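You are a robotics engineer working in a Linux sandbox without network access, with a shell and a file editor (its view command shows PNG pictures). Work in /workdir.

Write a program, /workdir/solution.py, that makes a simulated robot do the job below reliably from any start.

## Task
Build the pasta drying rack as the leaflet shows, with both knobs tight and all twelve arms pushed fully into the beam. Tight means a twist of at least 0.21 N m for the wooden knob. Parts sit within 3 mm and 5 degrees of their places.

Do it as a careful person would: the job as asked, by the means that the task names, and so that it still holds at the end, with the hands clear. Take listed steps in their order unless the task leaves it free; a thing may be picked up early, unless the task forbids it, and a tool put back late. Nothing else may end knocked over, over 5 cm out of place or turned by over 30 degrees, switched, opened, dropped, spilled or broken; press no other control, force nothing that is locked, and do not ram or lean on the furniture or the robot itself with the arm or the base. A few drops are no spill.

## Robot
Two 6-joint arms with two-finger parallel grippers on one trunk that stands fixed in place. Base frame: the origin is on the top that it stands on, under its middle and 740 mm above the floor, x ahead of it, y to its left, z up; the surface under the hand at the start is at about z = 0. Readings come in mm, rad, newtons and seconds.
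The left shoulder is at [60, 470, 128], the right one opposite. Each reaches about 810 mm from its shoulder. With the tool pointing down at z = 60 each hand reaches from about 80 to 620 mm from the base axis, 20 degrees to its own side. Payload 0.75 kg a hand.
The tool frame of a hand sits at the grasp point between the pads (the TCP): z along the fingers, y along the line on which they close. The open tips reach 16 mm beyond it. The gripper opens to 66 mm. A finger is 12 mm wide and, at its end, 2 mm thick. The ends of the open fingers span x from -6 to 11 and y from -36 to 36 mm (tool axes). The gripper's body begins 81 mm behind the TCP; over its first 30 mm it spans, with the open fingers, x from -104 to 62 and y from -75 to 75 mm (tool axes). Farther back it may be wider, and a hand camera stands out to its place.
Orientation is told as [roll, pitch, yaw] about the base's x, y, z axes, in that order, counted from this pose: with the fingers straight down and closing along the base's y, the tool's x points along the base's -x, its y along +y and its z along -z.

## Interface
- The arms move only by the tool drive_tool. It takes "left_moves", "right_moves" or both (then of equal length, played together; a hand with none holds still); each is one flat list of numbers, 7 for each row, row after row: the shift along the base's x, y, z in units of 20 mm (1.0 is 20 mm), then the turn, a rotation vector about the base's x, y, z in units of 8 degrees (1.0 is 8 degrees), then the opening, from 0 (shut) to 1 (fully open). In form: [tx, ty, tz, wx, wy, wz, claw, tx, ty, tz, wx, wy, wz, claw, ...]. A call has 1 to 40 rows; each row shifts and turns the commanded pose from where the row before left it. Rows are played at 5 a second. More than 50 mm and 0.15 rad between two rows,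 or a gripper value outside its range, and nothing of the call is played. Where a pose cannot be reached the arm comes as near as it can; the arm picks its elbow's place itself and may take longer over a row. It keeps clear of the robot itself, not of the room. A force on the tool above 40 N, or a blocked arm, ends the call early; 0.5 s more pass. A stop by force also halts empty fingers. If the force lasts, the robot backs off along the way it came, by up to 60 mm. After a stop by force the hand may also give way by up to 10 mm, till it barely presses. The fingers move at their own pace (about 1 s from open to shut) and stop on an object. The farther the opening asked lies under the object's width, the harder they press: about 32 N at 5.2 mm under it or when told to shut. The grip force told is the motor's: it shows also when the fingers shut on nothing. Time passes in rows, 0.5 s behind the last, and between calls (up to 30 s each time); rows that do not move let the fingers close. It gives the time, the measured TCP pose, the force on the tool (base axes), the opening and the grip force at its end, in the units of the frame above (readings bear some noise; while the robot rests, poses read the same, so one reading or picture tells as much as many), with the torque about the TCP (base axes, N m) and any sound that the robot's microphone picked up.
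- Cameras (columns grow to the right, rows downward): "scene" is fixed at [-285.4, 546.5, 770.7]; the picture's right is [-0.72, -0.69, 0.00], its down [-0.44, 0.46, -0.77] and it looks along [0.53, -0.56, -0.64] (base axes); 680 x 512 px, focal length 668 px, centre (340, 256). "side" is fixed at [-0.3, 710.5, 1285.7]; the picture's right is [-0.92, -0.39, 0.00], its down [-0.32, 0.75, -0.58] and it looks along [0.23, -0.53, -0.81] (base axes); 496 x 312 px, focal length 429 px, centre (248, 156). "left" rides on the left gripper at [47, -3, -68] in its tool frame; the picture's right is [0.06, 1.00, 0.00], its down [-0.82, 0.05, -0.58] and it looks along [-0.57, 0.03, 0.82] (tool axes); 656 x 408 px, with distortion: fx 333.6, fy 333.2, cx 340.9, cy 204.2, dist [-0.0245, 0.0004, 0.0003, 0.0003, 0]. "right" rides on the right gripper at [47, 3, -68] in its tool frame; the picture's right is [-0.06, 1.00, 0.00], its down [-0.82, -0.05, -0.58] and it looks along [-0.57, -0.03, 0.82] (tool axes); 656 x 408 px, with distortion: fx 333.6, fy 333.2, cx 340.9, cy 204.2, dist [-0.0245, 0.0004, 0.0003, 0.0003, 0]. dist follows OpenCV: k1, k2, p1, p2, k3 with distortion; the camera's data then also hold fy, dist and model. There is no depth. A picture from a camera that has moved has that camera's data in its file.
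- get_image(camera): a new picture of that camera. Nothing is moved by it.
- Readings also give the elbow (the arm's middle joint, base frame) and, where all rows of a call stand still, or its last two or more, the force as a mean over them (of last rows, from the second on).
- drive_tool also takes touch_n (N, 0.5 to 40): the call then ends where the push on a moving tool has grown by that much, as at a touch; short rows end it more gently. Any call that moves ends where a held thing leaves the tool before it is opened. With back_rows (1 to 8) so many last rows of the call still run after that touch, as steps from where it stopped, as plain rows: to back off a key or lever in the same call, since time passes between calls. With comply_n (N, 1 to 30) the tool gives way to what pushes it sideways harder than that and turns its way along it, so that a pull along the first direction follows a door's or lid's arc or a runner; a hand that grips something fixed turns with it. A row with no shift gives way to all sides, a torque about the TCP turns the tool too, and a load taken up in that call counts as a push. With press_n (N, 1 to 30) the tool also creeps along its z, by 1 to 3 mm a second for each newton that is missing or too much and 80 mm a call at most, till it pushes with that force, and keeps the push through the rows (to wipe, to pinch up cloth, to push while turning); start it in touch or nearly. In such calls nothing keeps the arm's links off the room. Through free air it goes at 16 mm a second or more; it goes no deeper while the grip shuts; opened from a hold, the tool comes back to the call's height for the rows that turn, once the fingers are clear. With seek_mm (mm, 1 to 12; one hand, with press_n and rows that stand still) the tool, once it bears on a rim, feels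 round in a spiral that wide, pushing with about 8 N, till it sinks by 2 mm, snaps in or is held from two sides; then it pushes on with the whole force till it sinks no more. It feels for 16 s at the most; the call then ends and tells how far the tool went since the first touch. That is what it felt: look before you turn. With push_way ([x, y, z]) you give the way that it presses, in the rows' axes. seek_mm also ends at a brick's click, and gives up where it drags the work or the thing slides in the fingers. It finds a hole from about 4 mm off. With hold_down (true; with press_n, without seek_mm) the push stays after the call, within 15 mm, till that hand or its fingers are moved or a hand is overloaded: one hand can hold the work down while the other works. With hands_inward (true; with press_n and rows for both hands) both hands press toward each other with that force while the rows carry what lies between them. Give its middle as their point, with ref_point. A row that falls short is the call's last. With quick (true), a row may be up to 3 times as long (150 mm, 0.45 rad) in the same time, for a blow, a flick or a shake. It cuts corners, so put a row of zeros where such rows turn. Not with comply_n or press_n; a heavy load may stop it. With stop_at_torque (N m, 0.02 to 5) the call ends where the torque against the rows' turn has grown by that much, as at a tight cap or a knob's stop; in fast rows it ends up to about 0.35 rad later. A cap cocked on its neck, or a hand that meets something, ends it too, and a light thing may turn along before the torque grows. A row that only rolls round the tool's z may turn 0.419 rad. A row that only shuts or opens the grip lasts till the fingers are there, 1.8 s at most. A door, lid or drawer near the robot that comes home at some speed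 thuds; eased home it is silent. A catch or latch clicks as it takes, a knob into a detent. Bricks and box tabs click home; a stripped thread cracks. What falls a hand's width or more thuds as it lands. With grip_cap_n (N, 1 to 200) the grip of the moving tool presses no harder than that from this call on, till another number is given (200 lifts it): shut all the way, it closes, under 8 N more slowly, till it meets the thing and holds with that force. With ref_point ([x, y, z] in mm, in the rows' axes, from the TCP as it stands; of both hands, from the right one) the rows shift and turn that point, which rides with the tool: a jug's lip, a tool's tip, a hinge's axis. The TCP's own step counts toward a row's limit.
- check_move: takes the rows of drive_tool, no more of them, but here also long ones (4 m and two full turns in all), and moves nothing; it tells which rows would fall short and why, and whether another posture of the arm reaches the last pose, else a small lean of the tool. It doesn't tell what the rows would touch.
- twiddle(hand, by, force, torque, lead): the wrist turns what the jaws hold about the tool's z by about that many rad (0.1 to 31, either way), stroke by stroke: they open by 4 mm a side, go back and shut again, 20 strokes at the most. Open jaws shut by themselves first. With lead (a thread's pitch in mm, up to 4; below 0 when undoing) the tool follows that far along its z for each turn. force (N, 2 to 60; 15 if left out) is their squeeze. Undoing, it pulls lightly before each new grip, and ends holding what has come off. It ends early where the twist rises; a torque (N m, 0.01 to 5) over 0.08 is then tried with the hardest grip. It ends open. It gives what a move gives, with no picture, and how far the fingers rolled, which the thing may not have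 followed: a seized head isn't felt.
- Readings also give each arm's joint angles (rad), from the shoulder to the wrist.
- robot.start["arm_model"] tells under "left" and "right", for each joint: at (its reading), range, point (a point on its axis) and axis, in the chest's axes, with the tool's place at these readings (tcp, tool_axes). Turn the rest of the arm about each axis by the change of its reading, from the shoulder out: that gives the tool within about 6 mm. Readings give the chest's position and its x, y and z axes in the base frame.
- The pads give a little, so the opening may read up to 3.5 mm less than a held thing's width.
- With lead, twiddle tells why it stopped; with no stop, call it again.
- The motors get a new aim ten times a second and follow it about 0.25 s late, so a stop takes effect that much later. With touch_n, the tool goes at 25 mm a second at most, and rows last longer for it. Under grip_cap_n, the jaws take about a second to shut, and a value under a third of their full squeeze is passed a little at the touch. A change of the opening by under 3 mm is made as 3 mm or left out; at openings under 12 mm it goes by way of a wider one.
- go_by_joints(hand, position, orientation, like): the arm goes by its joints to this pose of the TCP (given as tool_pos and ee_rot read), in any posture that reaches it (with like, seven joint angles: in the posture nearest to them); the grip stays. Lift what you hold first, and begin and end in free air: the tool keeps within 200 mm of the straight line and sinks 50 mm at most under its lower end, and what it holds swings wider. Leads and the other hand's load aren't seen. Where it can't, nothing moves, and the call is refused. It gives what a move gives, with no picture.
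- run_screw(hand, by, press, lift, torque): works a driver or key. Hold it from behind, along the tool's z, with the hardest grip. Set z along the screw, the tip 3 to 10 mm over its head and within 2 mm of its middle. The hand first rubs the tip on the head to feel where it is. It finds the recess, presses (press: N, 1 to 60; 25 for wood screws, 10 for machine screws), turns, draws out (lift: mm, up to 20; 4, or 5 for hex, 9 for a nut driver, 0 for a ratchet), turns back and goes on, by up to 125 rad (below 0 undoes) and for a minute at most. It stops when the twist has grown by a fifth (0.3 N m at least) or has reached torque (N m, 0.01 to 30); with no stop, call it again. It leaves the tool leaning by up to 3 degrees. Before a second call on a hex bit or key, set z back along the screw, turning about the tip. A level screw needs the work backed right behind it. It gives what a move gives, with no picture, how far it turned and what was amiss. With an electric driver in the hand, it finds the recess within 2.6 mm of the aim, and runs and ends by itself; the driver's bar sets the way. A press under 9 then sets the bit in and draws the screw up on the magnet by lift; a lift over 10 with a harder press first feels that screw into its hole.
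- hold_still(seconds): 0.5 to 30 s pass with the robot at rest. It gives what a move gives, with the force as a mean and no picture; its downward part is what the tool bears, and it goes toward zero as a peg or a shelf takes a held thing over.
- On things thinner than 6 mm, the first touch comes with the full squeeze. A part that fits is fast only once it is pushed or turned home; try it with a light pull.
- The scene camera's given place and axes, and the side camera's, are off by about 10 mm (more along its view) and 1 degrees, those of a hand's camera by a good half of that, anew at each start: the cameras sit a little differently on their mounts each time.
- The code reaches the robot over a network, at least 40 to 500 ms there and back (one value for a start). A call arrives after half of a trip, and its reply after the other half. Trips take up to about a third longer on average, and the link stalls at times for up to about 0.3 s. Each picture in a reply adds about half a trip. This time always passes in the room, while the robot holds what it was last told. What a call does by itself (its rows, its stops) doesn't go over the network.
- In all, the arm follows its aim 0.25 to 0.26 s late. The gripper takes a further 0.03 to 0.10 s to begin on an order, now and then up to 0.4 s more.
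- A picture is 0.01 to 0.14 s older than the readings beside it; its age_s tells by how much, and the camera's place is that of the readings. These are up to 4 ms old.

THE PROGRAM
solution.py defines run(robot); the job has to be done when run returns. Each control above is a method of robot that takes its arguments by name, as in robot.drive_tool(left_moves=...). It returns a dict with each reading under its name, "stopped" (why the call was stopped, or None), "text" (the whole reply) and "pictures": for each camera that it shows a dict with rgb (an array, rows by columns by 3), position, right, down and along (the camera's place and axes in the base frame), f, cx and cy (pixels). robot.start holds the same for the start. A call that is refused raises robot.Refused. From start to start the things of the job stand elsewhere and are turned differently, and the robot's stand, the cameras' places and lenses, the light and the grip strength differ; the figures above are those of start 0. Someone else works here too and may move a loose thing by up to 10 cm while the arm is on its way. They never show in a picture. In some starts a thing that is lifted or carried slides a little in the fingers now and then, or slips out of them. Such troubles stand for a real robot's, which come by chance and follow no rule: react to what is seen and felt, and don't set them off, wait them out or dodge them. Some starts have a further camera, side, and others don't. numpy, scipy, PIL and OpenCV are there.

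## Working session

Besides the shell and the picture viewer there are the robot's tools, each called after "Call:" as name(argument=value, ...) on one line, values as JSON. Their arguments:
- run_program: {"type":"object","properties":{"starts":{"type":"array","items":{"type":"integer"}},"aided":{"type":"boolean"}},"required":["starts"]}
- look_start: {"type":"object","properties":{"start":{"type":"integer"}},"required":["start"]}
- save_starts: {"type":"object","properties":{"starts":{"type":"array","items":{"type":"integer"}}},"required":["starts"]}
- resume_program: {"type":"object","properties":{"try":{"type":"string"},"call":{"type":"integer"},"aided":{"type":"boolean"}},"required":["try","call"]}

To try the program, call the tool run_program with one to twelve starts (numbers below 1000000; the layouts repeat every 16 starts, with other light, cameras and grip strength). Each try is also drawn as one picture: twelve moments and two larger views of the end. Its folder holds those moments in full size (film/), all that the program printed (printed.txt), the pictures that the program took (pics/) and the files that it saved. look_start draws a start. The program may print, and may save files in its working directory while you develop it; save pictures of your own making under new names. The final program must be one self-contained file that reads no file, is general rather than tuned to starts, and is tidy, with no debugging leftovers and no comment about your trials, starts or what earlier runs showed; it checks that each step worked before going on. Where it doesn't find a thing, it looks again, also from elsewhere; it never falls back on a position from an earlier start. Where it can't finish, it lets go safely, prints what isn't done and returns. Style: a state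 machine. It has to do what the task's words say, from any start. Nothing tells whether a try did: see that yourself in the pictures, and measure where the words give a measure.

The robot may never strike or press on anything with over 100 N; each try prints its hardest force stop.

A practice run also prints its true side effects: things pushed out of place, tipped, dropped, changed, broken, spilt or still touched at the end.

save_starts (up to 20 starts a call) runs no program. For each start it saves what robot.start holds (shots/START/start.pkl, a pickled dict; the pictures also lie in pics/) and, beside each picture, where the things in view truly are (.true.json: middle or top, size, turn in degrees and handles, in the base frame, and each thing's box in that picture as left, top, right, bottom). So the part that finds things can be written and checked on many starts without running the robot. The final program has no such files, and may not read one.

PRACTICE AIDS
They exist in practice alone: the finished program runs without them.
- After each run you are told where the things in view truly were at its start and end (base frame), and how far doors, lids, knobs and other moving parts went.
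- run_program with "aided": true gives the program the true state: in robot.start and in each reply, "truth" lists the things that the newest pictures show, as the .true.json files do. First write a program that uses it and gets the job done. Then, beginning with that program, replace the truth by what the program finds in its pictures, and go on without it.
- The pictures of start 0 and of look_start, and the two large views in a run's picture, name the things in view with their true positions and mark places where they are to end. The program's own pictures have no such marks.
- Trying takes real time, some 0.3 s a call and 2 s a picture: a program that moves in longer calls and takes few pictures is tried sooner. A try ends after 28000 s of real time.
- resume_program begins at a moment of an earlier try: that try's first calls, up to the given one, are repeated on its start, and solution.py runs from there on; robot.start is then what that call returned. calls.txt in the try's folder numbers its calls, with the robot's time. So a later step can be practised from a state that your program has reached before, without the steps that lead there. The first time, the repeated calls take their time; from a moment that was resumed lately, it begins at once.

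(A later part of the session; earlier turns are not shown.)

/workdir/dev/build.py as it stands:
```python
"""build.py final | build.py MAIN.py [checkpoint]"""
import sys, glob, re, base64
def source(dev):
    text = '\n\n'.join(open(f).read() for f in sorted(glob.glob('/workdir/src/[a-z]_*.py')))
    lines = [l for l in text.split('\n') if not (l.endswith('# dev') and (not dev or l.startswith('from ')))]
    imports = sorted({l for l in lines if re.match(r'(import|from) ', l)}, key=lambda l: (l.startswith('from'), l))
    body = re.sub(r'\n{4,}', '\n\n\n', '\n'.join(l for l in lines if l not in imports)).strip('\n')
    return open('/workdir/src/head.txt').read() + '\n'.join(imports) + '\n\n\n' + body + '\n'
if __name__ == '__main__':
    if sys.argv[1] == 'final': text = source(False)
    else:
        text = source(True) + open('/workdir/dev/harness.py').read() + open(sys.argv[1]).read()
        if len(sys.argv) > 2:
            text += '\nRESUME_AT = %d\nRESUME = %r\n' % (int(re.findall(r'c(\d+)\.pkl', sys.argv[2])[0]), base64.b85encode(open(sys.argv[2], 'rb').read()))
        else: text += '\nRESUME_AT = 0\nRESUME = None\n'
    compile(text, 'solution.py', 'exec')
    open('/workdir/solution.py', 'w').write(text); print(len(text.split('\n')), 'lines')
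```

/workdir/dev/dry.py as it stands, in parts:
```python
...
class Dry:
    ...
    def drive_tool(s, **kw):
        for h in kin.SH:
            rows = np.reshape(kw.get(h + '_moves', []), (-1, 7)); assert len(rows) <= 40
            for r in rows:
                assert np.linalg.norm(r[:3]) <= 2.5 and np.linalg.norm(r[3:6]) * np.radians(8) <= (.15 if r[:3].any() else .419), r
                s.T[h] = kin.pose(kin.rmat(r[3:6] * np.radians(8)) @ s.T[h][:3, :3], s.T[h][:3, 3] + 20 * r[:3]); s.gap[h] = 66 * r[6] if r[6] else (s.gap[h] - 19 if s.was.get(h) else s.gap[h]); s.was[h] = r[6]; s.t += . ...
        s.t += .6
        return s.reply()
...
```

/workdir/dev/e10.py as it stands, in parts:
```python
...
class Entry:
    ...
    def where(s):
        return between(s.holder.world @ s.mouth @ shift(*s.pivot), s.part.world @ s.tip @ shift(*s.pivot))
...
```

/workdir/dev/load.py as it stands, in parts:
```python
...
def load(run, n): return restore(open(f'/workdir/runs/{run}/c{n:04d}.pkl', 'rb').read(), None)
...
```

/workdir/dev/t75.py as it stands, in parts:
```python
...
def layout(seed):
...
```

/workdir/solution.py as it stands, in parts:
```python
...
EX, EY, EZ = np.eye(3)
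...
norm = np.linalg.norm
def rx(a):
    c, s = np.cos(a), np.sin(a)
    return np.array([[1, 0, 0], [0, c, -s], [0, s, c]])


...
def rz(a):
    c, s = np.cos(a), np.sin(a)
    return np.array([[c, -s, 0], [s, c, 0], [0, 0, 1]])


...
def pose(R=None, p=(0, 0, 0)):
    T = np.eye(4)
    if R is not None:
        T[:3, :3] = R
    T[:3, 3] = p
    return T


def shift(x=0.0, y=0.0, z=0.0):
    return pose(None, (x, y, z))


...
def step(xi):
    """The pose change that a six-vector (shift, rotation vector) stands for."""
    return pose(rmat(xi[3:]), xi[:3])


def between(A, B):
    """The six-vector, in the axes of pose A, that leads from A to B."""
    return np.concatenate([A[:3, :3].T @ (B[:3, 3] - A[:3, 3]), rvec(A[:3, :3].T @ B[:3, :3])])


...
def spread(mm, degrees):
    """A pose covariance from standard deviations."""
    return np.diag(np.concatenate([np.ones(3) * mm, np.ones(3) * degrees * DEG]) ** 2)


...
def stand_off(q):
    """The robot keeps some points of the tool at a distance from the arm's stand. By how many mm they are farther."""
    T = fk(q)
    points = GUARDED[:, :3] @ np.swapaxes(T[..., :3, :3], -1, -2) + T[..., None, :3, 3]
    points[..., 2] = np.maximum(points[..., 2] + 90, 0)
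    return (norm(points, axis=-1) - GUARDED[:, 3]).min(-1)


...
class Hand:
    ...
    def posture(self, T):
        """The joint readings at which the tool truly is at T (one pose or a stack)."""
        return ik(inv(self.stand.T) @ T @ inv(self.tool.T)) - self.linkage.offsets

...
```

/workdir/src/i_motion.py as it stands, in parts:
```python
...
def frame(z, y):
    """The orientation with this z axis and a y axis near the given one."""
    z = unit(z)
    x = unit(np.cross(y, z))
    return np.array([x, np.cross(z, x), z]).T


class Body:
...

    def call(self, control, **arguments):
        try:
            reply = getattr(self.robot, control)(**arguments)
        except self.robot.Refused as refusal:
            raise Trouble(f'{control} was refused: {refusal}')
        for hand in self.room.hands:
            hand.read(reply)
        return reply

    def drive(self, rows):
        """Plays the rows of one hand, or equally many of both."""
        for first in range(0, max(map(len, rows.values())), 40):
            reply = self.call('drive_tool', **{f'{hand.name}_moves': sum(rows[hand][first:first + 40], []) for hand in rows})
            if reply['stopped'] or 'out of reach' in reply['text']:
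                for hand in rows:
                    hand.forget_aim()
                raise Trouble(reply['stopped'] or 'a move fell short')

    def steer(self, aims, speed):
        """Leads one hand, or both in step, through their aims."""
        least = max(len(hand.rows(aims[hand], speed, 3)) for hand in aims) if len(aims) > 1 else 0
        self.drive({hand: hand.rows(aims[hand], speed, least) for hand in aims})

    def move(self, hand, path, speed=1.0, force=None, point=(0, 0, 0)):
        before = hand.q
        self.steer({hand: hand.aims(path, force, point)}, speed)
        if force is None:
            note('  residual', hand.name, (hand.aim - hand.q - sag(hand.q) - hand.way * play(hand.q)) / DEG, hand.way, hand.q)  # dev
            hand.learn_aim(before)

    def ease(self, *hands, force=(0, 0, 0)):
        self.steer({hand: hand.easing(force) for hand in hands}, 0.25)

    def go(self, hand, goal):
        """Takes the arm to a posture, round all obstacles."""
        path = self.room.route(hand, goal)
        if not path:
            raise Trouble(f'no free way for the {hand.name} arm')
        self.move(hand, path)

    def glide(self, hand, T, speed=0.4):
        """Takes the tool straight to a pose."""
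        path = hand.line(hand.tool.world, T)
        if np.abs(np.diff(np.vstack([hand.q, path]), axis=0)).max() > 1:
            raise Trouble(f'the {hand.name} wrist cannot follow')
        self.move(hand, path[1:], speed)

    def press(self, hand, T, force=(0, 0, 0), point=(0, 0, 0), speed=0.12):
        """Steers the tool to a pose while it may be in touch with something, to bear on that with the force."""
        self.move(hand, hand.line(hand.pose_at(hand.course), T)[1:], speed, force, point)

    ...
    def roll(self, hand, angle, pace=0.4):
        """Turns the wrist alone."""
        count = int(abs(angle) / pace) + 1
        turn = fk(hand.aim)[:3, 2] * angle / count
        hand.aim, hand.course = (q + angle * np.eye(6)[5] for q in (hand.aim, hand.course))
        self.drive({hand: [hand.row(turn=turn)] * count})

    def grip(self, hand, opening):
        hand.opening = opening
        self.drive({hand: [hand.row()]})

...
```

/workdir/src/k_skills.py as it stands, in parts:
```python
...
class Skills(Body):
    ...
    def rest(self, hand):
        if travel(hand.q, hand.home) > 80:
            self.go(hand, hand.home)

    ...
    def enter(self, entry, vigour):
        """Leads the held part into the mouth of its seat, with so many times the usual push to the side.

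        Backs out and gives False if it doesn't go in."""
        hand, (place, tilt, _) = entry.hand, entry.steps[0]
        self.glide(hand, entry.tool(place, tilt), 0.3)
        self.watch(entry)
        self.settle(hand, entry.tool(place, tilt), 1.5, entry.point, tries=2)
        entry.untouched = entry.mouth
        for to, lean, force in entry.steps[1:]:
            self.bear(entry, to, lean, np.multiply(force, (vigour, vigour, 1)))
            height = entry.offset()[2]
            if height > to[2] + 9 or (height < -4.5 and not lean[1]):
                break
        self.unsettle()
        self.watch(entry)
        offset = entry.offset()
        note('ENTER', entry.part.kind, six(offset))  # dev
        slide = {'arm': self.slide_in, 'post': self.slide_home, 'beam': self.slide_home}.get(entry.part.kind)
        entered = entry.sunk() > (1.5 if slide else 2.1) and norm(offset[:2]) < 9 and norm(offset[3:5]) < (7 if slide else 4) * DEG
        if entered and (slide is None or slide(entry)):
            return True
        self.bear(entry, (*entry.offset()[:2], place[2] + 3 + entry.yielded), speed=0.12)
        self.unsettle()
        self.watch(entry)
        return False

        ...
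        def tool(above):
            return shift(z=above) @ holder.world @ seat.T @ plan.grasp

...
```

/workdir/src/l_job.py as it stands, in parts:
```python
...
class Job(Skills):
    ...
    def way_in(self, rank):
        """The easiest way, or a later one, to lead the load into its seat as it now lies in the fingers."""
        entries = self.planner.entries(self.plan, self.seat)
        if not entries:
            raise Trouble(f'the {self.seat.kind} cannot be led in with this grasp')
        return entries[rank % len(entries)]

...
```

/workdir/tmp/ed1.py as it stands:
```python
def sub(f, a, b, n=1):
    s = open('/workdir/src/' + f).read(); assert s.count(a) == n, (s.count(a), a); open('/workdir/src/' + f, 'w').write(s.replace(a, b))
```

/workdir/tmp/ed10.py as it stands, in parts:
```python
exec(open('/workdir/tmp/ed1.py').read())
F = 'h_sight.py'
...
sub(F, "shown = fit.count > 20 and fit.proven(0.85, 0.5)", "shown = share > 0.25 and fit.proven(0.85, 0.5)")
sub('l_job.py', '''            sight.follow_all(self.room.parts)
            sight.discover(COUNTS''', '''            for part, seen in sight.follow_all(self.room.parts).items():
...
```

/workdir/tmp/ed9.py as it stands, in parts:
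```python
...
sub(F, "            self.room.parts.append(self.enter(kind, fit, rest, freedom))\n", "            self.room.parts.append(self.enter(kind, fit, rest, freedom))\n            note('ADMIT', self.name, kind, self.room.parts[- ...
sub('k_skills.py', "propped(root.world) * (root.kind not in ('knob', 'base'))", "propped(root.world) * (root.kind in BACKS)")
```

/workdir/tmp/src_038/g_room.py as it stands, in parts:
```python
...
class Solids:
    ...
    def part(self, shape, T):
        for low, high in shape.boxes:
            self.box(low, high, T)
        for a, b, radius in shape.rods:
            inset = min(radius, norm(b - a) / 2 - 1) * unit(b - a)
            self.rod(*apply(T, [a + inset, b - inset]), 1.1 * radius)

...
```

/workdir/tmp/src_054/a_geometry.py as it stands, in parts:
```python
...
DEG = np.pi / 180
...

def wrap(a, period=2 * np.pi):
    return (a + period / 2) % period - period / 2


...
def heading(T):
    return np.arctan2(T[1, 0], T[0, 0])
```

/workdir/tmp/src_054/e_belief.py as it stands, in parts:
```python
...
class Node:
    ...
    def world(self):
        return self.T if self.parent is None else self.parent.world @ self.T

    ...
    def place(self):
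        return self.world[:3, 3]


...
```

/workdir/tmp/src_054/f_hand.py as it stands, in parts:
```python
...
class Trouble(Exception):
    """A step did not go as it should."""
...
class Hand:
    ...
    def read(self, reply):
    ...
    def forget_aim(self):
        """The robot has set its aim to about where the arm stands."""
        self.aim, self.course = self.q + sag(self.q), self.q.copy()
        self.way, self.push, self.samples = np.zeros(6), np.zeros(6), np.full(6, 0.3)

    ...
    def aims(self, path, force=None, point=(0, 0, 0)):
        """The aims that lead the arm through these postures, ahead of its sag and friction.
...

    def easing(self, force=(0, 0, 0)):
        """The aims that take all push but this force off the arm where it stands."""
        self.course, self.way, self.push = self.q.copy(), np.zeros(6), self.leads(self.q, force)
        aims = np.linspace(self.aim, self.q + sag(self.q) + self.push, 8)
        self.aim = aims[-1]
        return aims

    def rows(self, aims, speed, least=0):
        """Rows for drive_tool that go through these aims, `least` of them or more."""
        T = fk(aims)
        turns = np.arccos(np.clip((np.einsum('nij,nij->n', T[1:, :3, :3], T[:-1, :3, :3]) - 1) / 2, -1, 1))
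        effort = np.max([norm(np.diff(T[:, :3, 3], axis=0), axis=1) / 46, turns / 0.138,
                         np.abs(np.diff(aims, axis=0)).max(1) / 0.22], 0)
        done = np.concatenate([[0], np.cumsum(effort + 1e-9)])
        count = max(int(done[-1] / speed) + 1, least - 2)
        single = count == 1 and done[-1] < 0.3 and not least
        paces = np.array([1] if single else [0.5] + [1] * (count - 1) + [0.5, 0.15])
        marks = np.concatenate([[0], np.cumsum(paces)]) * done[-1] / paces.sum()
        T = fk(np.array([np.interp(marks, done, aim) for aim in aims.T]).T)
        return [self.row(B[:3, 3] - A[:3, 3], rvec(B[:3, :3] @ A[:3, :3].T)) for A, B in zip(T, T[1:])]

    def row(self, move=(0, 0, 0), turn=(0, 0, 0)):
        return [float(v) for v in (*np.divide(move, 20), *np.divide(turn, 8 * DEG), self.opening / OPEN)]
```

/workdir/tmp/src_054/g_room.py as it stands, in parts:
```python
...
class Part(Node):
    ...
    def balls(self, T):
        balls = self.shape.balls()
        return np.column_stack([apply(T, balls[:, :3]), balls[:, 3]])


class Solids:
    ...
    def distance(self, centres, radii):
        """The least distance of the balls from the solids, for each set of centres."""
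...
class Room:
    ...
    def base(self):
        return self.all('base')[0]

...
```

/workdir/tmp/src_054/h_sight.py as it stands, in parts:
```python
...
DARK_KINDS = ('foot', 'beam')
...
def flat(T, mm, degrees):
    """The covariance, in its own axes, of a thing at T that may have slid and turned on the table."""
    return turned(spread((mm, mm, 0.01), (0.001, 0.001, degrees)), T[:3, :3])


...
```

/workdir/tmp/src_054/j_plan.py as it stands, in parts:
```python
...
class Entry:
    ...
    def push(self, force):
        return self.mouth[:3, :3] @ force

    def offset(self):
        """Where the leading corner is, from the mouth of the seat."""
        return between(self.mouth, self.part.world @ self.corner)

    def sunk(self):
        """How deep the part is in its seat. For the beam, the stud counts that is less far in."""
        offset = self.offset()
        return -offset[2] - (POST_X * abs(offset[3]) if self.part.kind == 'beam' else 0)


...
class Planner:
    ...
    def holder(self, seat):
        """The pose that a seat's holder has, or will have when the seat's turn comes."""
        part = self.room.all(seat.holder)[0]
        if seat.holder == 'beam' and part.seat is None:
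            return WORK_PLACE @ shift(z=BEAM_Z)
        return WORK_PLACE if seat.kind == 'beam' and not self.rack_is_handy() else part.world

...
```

```bash
cd /workdir; python3 - <<'E'
exec(open('tmp/ed1.py').read())
sub('a_geometry.py', '''def wrap(a, period=2 * np.pi):
    return (a + period / 2) % period - period / 2
''', '''def wrap(a, period=2 * np.pi):  # dev
    return (a + period / 2) % period - period / 2  # dev
''')
s=open('src/i_motion.py').read()
a=s.index('    def drive(self, rows):'); b=s.index('    def move(self, hand')
s=s[:a]+'''    def drive(self, hand, rows):
        for first in range(0, len(rows), 40):
            try:
                reply = self.robot.drive_tool(**{f'{hand.name}_moves': sum(rows[first:first + 40], [])})
            except self.robot.Refused as refusal:
                hand.forget_aim()
                raise Trouble(f'a move was refused: {refusal}') from None
            for each in self.room.hands:
                each.read(reply)
            if reply['stopped'] or 'out of reach' in reply['text']:
                hand.forget_aim()
                raise Trouble(reply['stopped'] or 'a move fell short')

'''+s[b:]
a=s.index('    def call(self, control'); b=s.index('    def drive(self, hand')
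s=s[:a]+s[b:]
open('src/i_motion.py','w').write(s)
sub('i_motion.py', "self.steer({hand: hand.aims(path, force, point)}, speed)", "self.drive(hand, hand.rows(hand.aims(path, force, point), speed))")
sub('i_motion.py', '''    def ease(self, *hands, force=(0, 0, 0)):
        self.steer({hand: hand.easing(force) for hand in hands}, 0.25)''', '''    def ease(self, hand, force=(0, 0, 0)):
        self.drive(hand, hand.rows(hand.easing(force), 0.25))''')
sub('i_motion.py', "self.drive({hand: [hand.row(turn=turn)] * count})", "self.drive(hand, [hand.row(turn=turn)] * count)")
sub('i_motion.py', "self.drive({hand: [hand.row()]})", "self.drive(hand, [hand.row()])")
sub('f_hand.py', '''    def rows(self, aims, speed, least=0):
        """Rows for drive_tool that go through these aims, `least` of them or more."""''', '''    def rows(self, aims, speed):
        """Rows for drive_tool that go through these aims, at a share of the greatest speed."""''')
sub('f_hand.py', '''        count = max(int(done[-1] / speed) + 1, least - 2)
        single = count == 1 and done[-1] < 0.3 and not least
''', '''        count = int(done[-1] / speed) + 1
        single = count == 1 and done[-1] < 0.3
''')
sub('f_hand.py', "def easing(self, force=(0, 0, 0)):", "def easing(self, force):")
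sub('k_skills.py', "place[2] + 3 + entry.yielded), speed=0.12)", "place[2] + 3 + entry.yielded))")
E
grep -n "self.call(\|\.steer(" src/*.py; cd dev; V=1 P=1 python3 t75.py 92, | tail -22 | cut -c1-120 | head -12; python3 - <<'E' 2>&1 | tail -22
import t75
from load import *
for seed in (92,103):
    job=t75.layout(seed)
    print([(p.kind,*p.place[:2].round().astype(int).tolist(),round(heading(p.world)/DEG)) for p in job.room.parts if (p.kind=='arm')==(seed==103)])
E
```

```text
STATE choose post 3
STATE search post 3
STATE choose post 3
STATE fetch post 3
STATE insert post 3
TROUBLE the post cannot be led in with this grasp
STATE recover post 3
STATE choose post 3
STATE search post 3
STATE choose post 3
STATE fetch post 3
STATE insert post 3
[('base', 356, -176, 17), ('post', 334, -327, -6), ('post', 309, 75, 5), ('beam', 134, 52, -91), ('foot', 273, -407, 17), ('foot', 70, 234, 36), ('knob', 511, -339, -90), ('knob', 554, -527, -90)]
[('arm', 236, 186, -95), ('arm', 275, 182, -95), ('arm', 315, 179, -95), ('arm', 355, 175, -95), ('arm', 395, 171, -95), ('arm', 435, 167, -95), ('arm', 396, -546, 82), ('arm', 357, -540, 82), ('arm', 317, -535, 82), ('arm', 277, -529, 82), ('arm', 238, -524, 82), ('arm', 198, -518, 82)]
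```

```bash
cd /workdir; python3 - <<'E'
exec(open('tmp/ed1.py').read())
sub('l_job.py', '''        if not entries:
''', '''        if not entries:
            self.room.shunned.append(self.plan.hand.origin @ self.plan.grasp)
''')
E
cd dev; P=1 python3 t75.py 92, | cut -c1-200; cd ..; awk 'length>120 && !/# dev$/ {print FILENAME":"FNR": "$0}' src/*.py | sed 's/src\///; s/\.py//' | awk '{print length($0)}' | sort -n | uniq -c | wc -l;  awk 'length>130 && !/# dev$/ {print FILENAME":"FNR": "$0}' src/*.py
```

```text
92 ok aside 1 46s {"('insert', 3, 'the post cannot be led in with this grasp', ('post', [309.0, 75.0, 75.0]))": 1, "('insert', 'post', 'limit -0.12')": 1}
16
src/d_arm.py:72:     return least_squares(lambda near: between(fk(near), fk(q)) * [1, 1, 1, 40, 40, 40], np.clip(q, LOW, HIGH), bounds=(low, high)).x
src/h_sight.py:235:         for wall, (x, y) in (('back_wall', np.mgrid[560:950:2, -600:600:4]), ('right_wall', np.mgrid[-500:-880:-2, 100:640:4][::-1])):
src/j_plan.py:195:         tools = np.array([side @ grasp_at(0, 0, lean, 10 + 2 * makeshift) @ shift(3) for side in sides for lean in range(0, 360, 15)])
src/j_plan.py:312:         tools = np.array([pose(rz(heading(self.room.base.world) + k * np.pi / 2) @ ry(np.pi + lean * DEG), apply(T, BACKS[seat.kind]))
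src/j_plan.py:325:             choices = np.array([inv(post.T) @ shift(post.T[0, 3], 0, 48) @ pose(frame(rz(turn) @ ry(slope * DEG)[:, 0], -rz(turn)[:, 1]))
src/k_skills.py:160:             self.belief.reset(post, inv(beam.seat.T) @ post.seat.T, about(shift(100), spread((0.1, 0.4, 0.4), (1.5, 0.2, 0.2))), beam)
src/k_skills.py:210:         entered = entry.sunk() > (1.5 if slide else 2.1) and norm(offset[:2]) < 9 and norm(offset[3:5]) < (7 if slide else 4) * DEG
src/k_skills.py:331:                 self.face(hand, apply(part.world, 20 * EX), 190, way=ry(swerve) @ -EZ, marks=apply(part.world, [85 * EX, -75 * EX]))
```

```bash
cd /workdir; cp -r src tmp/src_057; python3 dev/build.py final; cp solution.py tmp/before_wrap.py; cat > tmp/wrap.py <<'E'
import glob,re,tokenize,io,ast
LIM=120
def cands(src,ln):
    """break points on line ln: (score, col, indent)"""
    out=[];stack=[];prev=None
    for t in tokenize.generate_tokens(io.StringIO(src).readline):
        if t.start[0]>ln: break
        if t.start[0]==ln and stack and prev and prev.end[0]==ln and t.type!=tokenize.COMMENT:
            w=None
            if t.string in('for','if') : w=0
            elif prev.string==',' and t.string not in ')]}': w=.3
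            elif t.string in('and','or','else'): w=.4
            elif t.string in('+','-','@') and t.start[1]>prev.end[1] and prev.string not in(',','(','=','*','if','else','<','>'): w=.7
            if w is not None: out.append((len(stack)+w,t.start[1],stack[-1]))
        if t.type==tokenize.OP and t.string in '([{': stack.append(t.end[1])
        elif t.type==tokenize.OP and t.string in ')]}': stack.pop()
        prev=t
    return out
for f in sorted(glob.glob('src/[a-z]_*.py')):
    L=open(f).read().split('\n'); i=0
    while i<len(L):
        l=L[i]
        if len(l)>LIM and not l.endswith('# dev'):
            c=[(s,-col,ind) for s,col,ind in cands('\n'.join(L),i+1) if col-1<=LIM and ind+len(l)-col<=LIM]
            if c and min(c)[2]<62:
                s,col,ind=min(c); col=-col
                L[i:i+1]=[l[:col].rstrip(),' '*ind+l[col:]]
            else: print(f[4:6],i+1,l.strip())
        i+=1
    open(f,'w').write('\n'.join(L))
E
python3 tmp/wrap.py
```

```text
2567 lines
g_ 158 return (solids.distance(*hand.balls(q, gap, extra)) >= needed) & (stand_off(q) > min(*stand_off(ends), 12) - 2)
g_ 170 drawn = ends[0] + rng.uniform(-0.1, 1.1, (count, 1)) * (ends[1] - ends[0]) + rng.normal(0, scatter, (count, 6))
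h_ 177 self.tones = np.log(light), relative @ [1, 0, -1] / (light + 0.15), relative @ [-0.62, 1, -0.38] / (light + 0.15)
h_ 228 return warm[inside].mean() > 0.5 and spill < (0.1 if kind == 'knob' else 0.25) and (kind in DARK_KINDS or lighter > 0)
h_ 295 """Makes a newly found part known. But for the given freedom, it lies as high and as level as the pose `rest`."""
i_ 123 cost += 0.8 * ((np.abs(y) > 0.54 * z) | (np.abs(x) > 0.28 * z) & (y > -0.28 * z))   # cut off, or behind a finger
j_ 194 sides = [pose(rz(turn * DEG), EZ) for turn in range(0, 360, 30)] + [pose(rx(k * np.pi / 2), 3 * EZ) for k in (-1, 1)]
j_ 197 return tools, norm((T @ tools)[:, :3, 2] + EZ, axis=1) * 2 + np.where(np.abs(T @ tools)[:, 2, 1] < 0.3, 0, np.inf)
j_ 351 """How a part may be laid down. One that lies on the wrong side gets a quarter turn, to be taken from another."""
k_ 120 moved = between(base.world @ shift(*held[:3, 3]), hand.tool.world @ pose(held[:3, :3].T)) * [1, 1, 0, 0, 0, 1]
k_ 167 """Makes sure that the load is still held and that the rack is where it was. Strictly, no camera may doubt the load."""
k_ 214 entered = entry.sunk() > (1.5 if slide else 2.1) and norm(offset[:2]) < 9 and norm(offset[3:5]) < (7 if slide else 4) * DEG
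k_ 223 """Pushes the held part on into its seat, harder where it sticks. Gives whether it is deep enough to be let go."""
```

```bash
cd /workdir; python3 - <<'E'
exec(open('tmp/ed1.py').read())
sub('g_room.py', "return (solids.distance(*hand.balls(q, gap, extra)) >= needed) & (stand_off(q) > min(*stand_off(ends), 12) - 2)",
 "return ((solids.distance(*hand.balls(q, gap, extra)) >= needed)\n                    & (stand_off(q) > min(*stand_off(ends), 12) - 2))")
sub('g_room.py', "drawn = ends[0] + rng.uniform(-0.1, 1.1, (count, 1)) * (ends[1] - ends[0]) + rng.normal(0, scatter, (count, 6))",
 "drawn = (ends[0] + rng.uniform(-0.1, 1.1, (count, 1)) * (ends[1] - ends[0])\n                     + rng.normal(0, scatter, (count, 6)))")
sub('h_sight.py', "self.tones = np.log(light), relative @ [1, 0, -1] / (light + 0.15), relative @ [-0.62, 1, -0.38] / (light + 0.15)",
 "self.tones = (np.log(light), relative @ [1, 0, -1] / (light + 0.15),\n                          relative @ [-0.62, 1, -0.38] / (light + 0.15))")
sub('h_sight.py', "return warm[inside].mean() > 0.5 and spill < (0.1 if kind == 'knob' else 0.25) and (kind in DARK_KINDS or lighter > 0)",
 "return (warm[inside].mean() > 0.5 and spill < (0.1 if kind == 'knob' else 0.25)\n                and (kind in DARK_KINDS or lighter > 0))")
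sub('h_sight.py', "But for the given freedom, it lies as high and as level as the pose `rest`.", "But for the given freedom, it lies as high and as level as `rest`.")
sub('i_motion.py', "   # cut off, or behind a finger", "   # cut off or hidden")
sub('j_plan.py', "sides = [pose(rz(turn * DEG), EZ) for turn in range(0, 360, 30)] + [pose(rx(k * np.pi / 2), 3 * EZ) for k in (-1, 1)]",
 "sides = ([pose(rz(turn * DEG), EZ) for turn in range(0, 360, 30)]\n                 + [pose(rx(k * np.pi / 2), 3 * EZ) for k in (-1, 1)])")
sub('j_plan.py', "return tools, norm((T @ tools)[:, :3, 2] + EZ, axis=1) * 2 + np.where(np.abs(T @ tools)[:, 2, 1] < 0.3, 0, np.inf)",
 "return tools, (norm((T @ tools)[:, :3, 2] + EZ, axis=1) * 2\n                       + np.where(np.abs(T @ tools)[:, 2, 1] < 0.3, 0, np.inf))")
sub('j_plan.py', "One that lies on the wrong side gets a quarter turn, to be taken from another.", "One on its wrong side gets a quarter turn, to be taken from another.")
sub('k_skills.py', "moved = between(base.world @ shift(*held[:3, 3]), hand.tool.world @ pose(held[:3, :3].T)) * [1, 1, 0, 0, 0, 1]",
 "moved = (between(base.world @ shift(*held[:3, 3]), hand.tool.world @ pose(held[:3, :3].T))\n                     * [1, 1, 0, 0, 0, 1])")
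sub('k_skills.py', "Makes sure that the load is still held and that the rack is where it was. Strictly, no camera may doubt the load.", "Makes sure that the load is held and the rack is where it was. Strictly, no camera may doubt the load.")
sub('k_skills.py', "entered = entry.sunk() > (1.5 if slide else 2.1) and norm(offset[:2]) < 9 and norm(offset[3:5]) < (7 if slide else 4) * DEG",
 "entered = (entry.sunk() > (1.5 if slide else 2.1) and norm(offset[:2]) < 9\n                   and norm(offset[3:5]) < (7 if slide else 4) * DEG)")
sub('k_skills.py', "Pushes the held part on into its seat, harder where it sticks. Gives whether it is deep enough to be let go.", "Pushes the load on into its seat, harder where it sticks. Gives whether it is deep enough to be let go.")
E
python3 dev/build.py final; python3 -c "
import ast,re
def d(f):
    t=ast.parse(open(f).read())
    for n in ast.walk(t):
        if isinstance(n,ast.Expr) and isinstance(n.value,ast.Constant): n.value.value=''
    return ast.dump(t)
print(d('solution.py')==d('tmp/before_wrap.py'))"; awk 'length>120' solution.py; diff tmp/before_wrap.py solution.py | grep '^>' | cut -c3- | head -120
```

```text
2610 lines
True
    for a, b, dark in ((-half, half, -top), (half, half + top, EY), (-half, top - half, -EY),
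                       (top - half, top + half, top)):
        grid = outline.pixels[:, None, None] + offsets[:, None,
                                                       None] * normals + np.array([[-1.4], [0], [1.4]]) * tangents
        profile = np.tensordot(near / near.sum(1, keepdims=True),
                               np.log(np.abs(self.profiles(outline, offsets)) + self.floor), 1)
    return least_squares(lambda near: between(fk(near), fk(q)) * [1, 1, 1, 40, 40, 40], np.clip(q, LOW, HIGH),
                         bounds=(low, high)).x
        return H, axes.T @ fit.values - rows @ between(fit.T,
                                                       T), np.eye(len(H)) + rows @ noise @ rows.T + H @ self.P @ H.T
                (-4, 9, -15, 8.5), (7, 9, -15, 8.5), (-7, 13, -30, 12), (6, 13, -30, 12), (0, 18, -55, 23),
                (0, 22, -85, 25)]
        self.linkage = belief.add(Linkage(self.stand),
                                  np.diag(np.square(np.array([1.2, 0.6, 0.6, 2.5, 1.8, 2.2]) * DEG)))
        self.box((0, 0, 0), (norm(np.subtract(b, a)), 0, 0),
                 pose(np.array([axis, across, np.cross(axis, across)]).T, a), radius)
            return ((solids.distance(*hand.balls(q, gap, extra)) >= needed)
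                    & (stand_off(q) > min(*stand_off(ends), 12) - 2))
            drawn = (ends[0] + rng.uniform(-0.1, 1.1, (count, 1)) * (ends[1] - ends[0])
                     + rng.normal(0, scatter, (count, 6)))
         'knob': [shift(z=11), *(pose(rz(k * np.pi / 8) @ ry(np.pi / 2), 14 * EZ) for k in range(16)),
                  pose(rx(np.pi), 17 * EZ)]}
        this, other = ((self.bears_out(each) - 0.6) @ (np.abs(each.points[:, 0]) > 104) if each.count else 0
                       for each in outlines)
            self.tones = (np.log(light), relative @ [1, 0, -1] / (light + 0.15),
                          relative @ [-0.62, 1, -0.38] / (light + 0.15))
        coolest = -0.05 - 0.5 * np.clip(light, 0,
                                        0.5) if kind == 'arm' else -0.3   # a tray in the shade is nearly as warm
        return (warm[inside].mean() > 0.5 and spill < (0.1 if kind == 'knob' else 0.25)
                and (kind in DARK_KINDS or lighter > 0))
        for wall, (x, y) in (('back_wall', np.mgrid[560:950:2, -600:600:4]),
                             ('right_wall', np.mgrid[-500:-880:-2, 100:640:4][::-1])):
        across, up = (v.ravel()
                      for v in np.meshgrid([-235, -195, -100, 0, 100, 195, 235], [-0.1, 0.04, 0.3, 0.6, 0.95, 1.1]))
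        """Makes a newly found part known. But for the given freedom, it lies as high and as level as `rest`."""
        covariance = flat(rest, 60, 0.1
                          if kind == 'knob' and abs(rest[2, 2]) > 0.5 else 20) + spread(0.15, 0.05) + freedom
        rests = [self.room.base.world @ pose(rz(turn * DEG), (x, 0, 30)) for x in (-60, 0, 60)
                 for turn in range(0, 360, 20)]
        return max(((self.try_pose(kind, rest, flat(rest, mm, degrees) + freedom), rest, freedom)
                    for rest, freedom in choices),
        q = hand.posture(np.array([pose(frame(d, rng.normal(size=3)), point - r * d) for d, r in zip(ways, ranges)])
                         @ mount)
            cost += 0.8 * ((np.abs(y) > 0.54 * z) | (np.abs(x) > 0.28 * z) & (y > -0.28 * z))   # cut off or hidden
        sides = ([pose(rz(turn * DEG), EZ) for turn in range(0, 360, 30)]
                 + [pose(rx(k * np.pi / 2), 3 * EZ) for k in (-1, 1)])
        tools = np.array([side @ grasp_at(0, 0, lean, 10 + 2 * makeshift) @ shift(3) for side in sides
                          for lean in range(0, 360, 15)])
        return tools, (norm((T @ tools)[:, :3, 2] + EZ, axis=1) * 2
                       + np.where(np.abs(T @ tools)[:, 2, 1] < 0.3, 0, np.inf))
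        for x, lean, pad in product((20, 8, -4) + (55, 62) * makeshift, (35, 28, 20) + (50, 10, 0, -20) * makeshift,
                                    pads):
                ways.append((pose(rx(face * np.pi / 2)) @ grasp_at(off, height, lean, pad),
                             (lean / 40) ** 2 + abs(off) / 20))
            cost = np.where(down > 0.995, (hand.posture(tools)[:, 5] + 3) / 3,
                            np.inf)   # a long first stroke catches the thread
            ranked.append((self.strain(plan.hand, tools, np.array([entry.hover] * 2), solids, plan.hand.gap).sum(),
                           turn, entry))
        tools = np.array([pose(rz(heading(self.room.base.world) + k * np.pi / 2) @ ry(np.pi + lean * DEG),
                               apply(T, BACKS[seat.kind]))
            choices = np.array([inv(post.T) @ shift(post.T[0, 3], 0, 48)
                                @ pose(frame(rz(turn) @ ry(slope * DEG)[:, 0], -rz(turn)[:, 1]))
        """How a part may be laid down. One on its wrong side gets a quarter turn, to be taken from another."""
            both = cost[able] + self.taking(hand, part, spots[:, None] @ choices[able],
                                            rack_at(self.course(part.kind)[-1]))
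        near = [part for part in room.parts
                if part not in loads + [doubted] and norm(part.place - hand.camera.place) < 330]
            found[doubted] = sight.follow(doubted,
                                          (root, flat(root.world, 5, 3) + propped(root.world) * (root.kind in BACKS)))
            self.press(hand, base.world @ step(miss * min(1, 20 / length)) @ held,
                       3 * base.world[:3, :3] @ miss[:3] / length,
            moved = (between(base.world @ shift(*held[:3, 3]), hand.tool.world @ pose(held[:3, :3].T))
                     * [1, 1, 0, 0, 0, 1])
            self.belief.reset(post, inv(beam.seat.T) @ post.seat.T,
                              about(shift(100), spread((0.1, 0.4, 0.4), (1.5, 0.2, 0.2))), beam)
        """Makes sure that the load is held and the rack is where it was. Strictly, no camera may doubt the load."""
        entered = (entry.sunk() > (1.5 if slide else 2.1) and norm(offset[:2]) < 9
                   and norm(offset[3:5]) < (7 if slide else 4) * DEG)
        """Pushes the load on into its seat, harder where it sticks. Gives whether it is deep enough to be let go."""
            self.bear(entry, (*keep * offset[:2], max(offset[2] - 4, -entry.depth - 1)), force=(0, 0, -force),
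                      speed=0.15)
            self.move(entry.hand, [entry.hand.posture(entry.tool(place)) for place in way], 0.12, entry.push(-EZ),
                      entry.point)
        covariance = PLAY[seat.kind] + doubt ** 2 * (np.outer(way, way)
                                                     + spread(0.1, 0.05 if seat.kind == 'arm' else 0.4))
                self.face(hand, apply(part.world, 20 * EX), 190, way=ry(swerve) @ -EZ,
                          marks=apply(part.world, [85 * EX, -75 * EX]))
        return [part for part in self.room.parts
                if part.seat is None and part.kind != 'base' and kind in (None, part.kind)]
            self.glide(hand, shift(*(holder[:3, :3] @ self.seat.way * -25 if entering else 35 * EZ)) @ hand.tool.world,
                       0.2)
```

```bash
cd /workdir; python3 - <<'E'
import re
def rsub(f,a,b):
    p='/workdir/src/'+f; s=open(p).read(); pat=r'\s+'.join(map(re.escape,a.split())); m=list(re.finditer(pat,s)); assert len(m)==1,(len(m),a)
    m=m[0]; ind=' '*(len(s[:m.start()].split('\n')[-1])); open(p,'w').write(s[:m.start()]+b.replace('\n','\n'+ind)+s[m.end():])
rsub('c_match.py',"grid = outline.pixels[:, None, None] + offsets[:, None, None] * normals + np.array([[-1.4], [0], [1.4]]) * tangents",
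 "grid = (outline.pixels[:, None, None] + offsets[:, None, None] * normals\n        + np.array([[-1.4], [0], [1.4]]) * tangents)")
rsub('e_belief.py',"return H, axes.T @ fit.values - rows @ between(fit.T, T), np.eye(len(H)) + rows @ noise @ rows.T + H @ self.P @ H.T",
 "miss = axes.T @ fit.values - rows @ between(fit.T, T)\nreturn H, miss, np.eye(len(H)) + rows @ noise @ rows.T + H @ self.P @ H.T")
rsub('h_sight.py',"coolest = -0.05 - 0.5 * np.clip(light, 0, 0.5) if kind == 'arm' else -0.3   # a tray in the shade is nearly as warm",
 "coolest = -0.05 - 0.5 * np.clip(light, 0, 0.5) if kind == 'arm' else -0.3   # a shaded tray is nearly as warm")
rsub('h_sight.py',"covariance = flat(rest, 60, 0.1 if kind == 'knob' and abs(rest[2, 2]) > 0.5 else 20) + spread(0.15, 0.05) + freedom",
 "upright_knob = kind == 'knob' and abs(rest[2, 2]) > 0.5\ncovariance = flat(rest, 60, 0.1 if upright_knob else 20) + spread(0.15, 0.05) + freedom")
rsub('i_motion.py',"q = hand.posture(np.array([pose(frame(d, rng.normal(size=3)), point - r * d) for d, r in zip(ways, ranges)]) @ mount)",
 "eyes = np.array([pose(frame(d, rng.normal(size=3)), point - r * d) for d, r in zip(ways, ranges)])\nq = hand.posture(eyes @ mount)")
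rsub('j_plan.py',"for x, lean, pad in product((20, 8, -4) + (55, 62) * makeshift, (35, 28, 20) + (50, 10, 0, -20) * makeshift, pads):",
 "places, leans = (20, 8, -4) + (55, 62) * makeshift, (35, 28, 20) + (50, 10, 0, -20) * makeshift\nfor x, lean, pad in product(places, leans, pads):")
rsub('j_plan.py',"elif part.kind == 'knob': cost = np.where(down > 0.995, (hand.posture(tools)[:, 5] + 3) / 3, np.inf)   # a long first stroke catches the thread",
 "elif part.kind == 'knob':   # a long first stroke catches the thread\n    cost = np.where(down > 0.995, (hand.posture(tools)[:, 5] + 3) / 3, np.inf)")
rsub('k_skills.py',"self.press(hand, base.world @ step(miss * min(1, 20 / length)) @ held, 3 * base.world[:3, :3] @ miss[:3] / length, speed=0.25)",
 "self.press(hand, base.world @ step(miss * min(1, 20 / length)) @ held,\n           3 * base.world[:3, :3] @ miss[:3] / length, speed=0.25)")
rsub('k_skills.py',"self.move(entry.hand, [entry.hand.posture(entry.tool(place)) for place in way], 0.12, entry.push(-EZ), entry.point)",
 "path = [entry.hand.posture(entry.tool(place)) for place in way]\nself.move(entry.hand, path, 0.12, entry.push(-EZ), entry.point)")
rsub('l_job.py',"self.glide(hand, shift(*(holder[:3, :3] @ self.seat.way * -25 if entering else 35 * EZ)) @ hand.tool.world, 0.2)",
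 "away = holder[:3, :3] @ self.seat.way * -25 if entering else 35 * EZ\nself.glide(hand, shift(*away) @ hand.tool.world, 0.2)")
E
pkill -f t75.py; python3 dev/build.py final; awk 'length>120' solution.py; cp solution.py tmp/final_058.py; cp -r src tmp/src_058; grep -c . tmp/lay1.txt; grep FAIL tmp/lay1.txt | cut -c1-120
```

```text
2607 lines
167
14 FAIL aside 1 26s {"('choose', 4, 'no hand can take the beam', <load.Plan object at 0x7ff7152e81a0>)": 8}
92 FAIL aside 0 3s {"('insert', 3, 'the post cannot be led in with this grasp', ('post', [309.0, 75.0, 75.0]))": 8}
103 FAIL aside 2 45s {"('choose', 18, 'no hand can take the arm', <load.Plan object at 0x7ff7152e81a0>)": 8}
```

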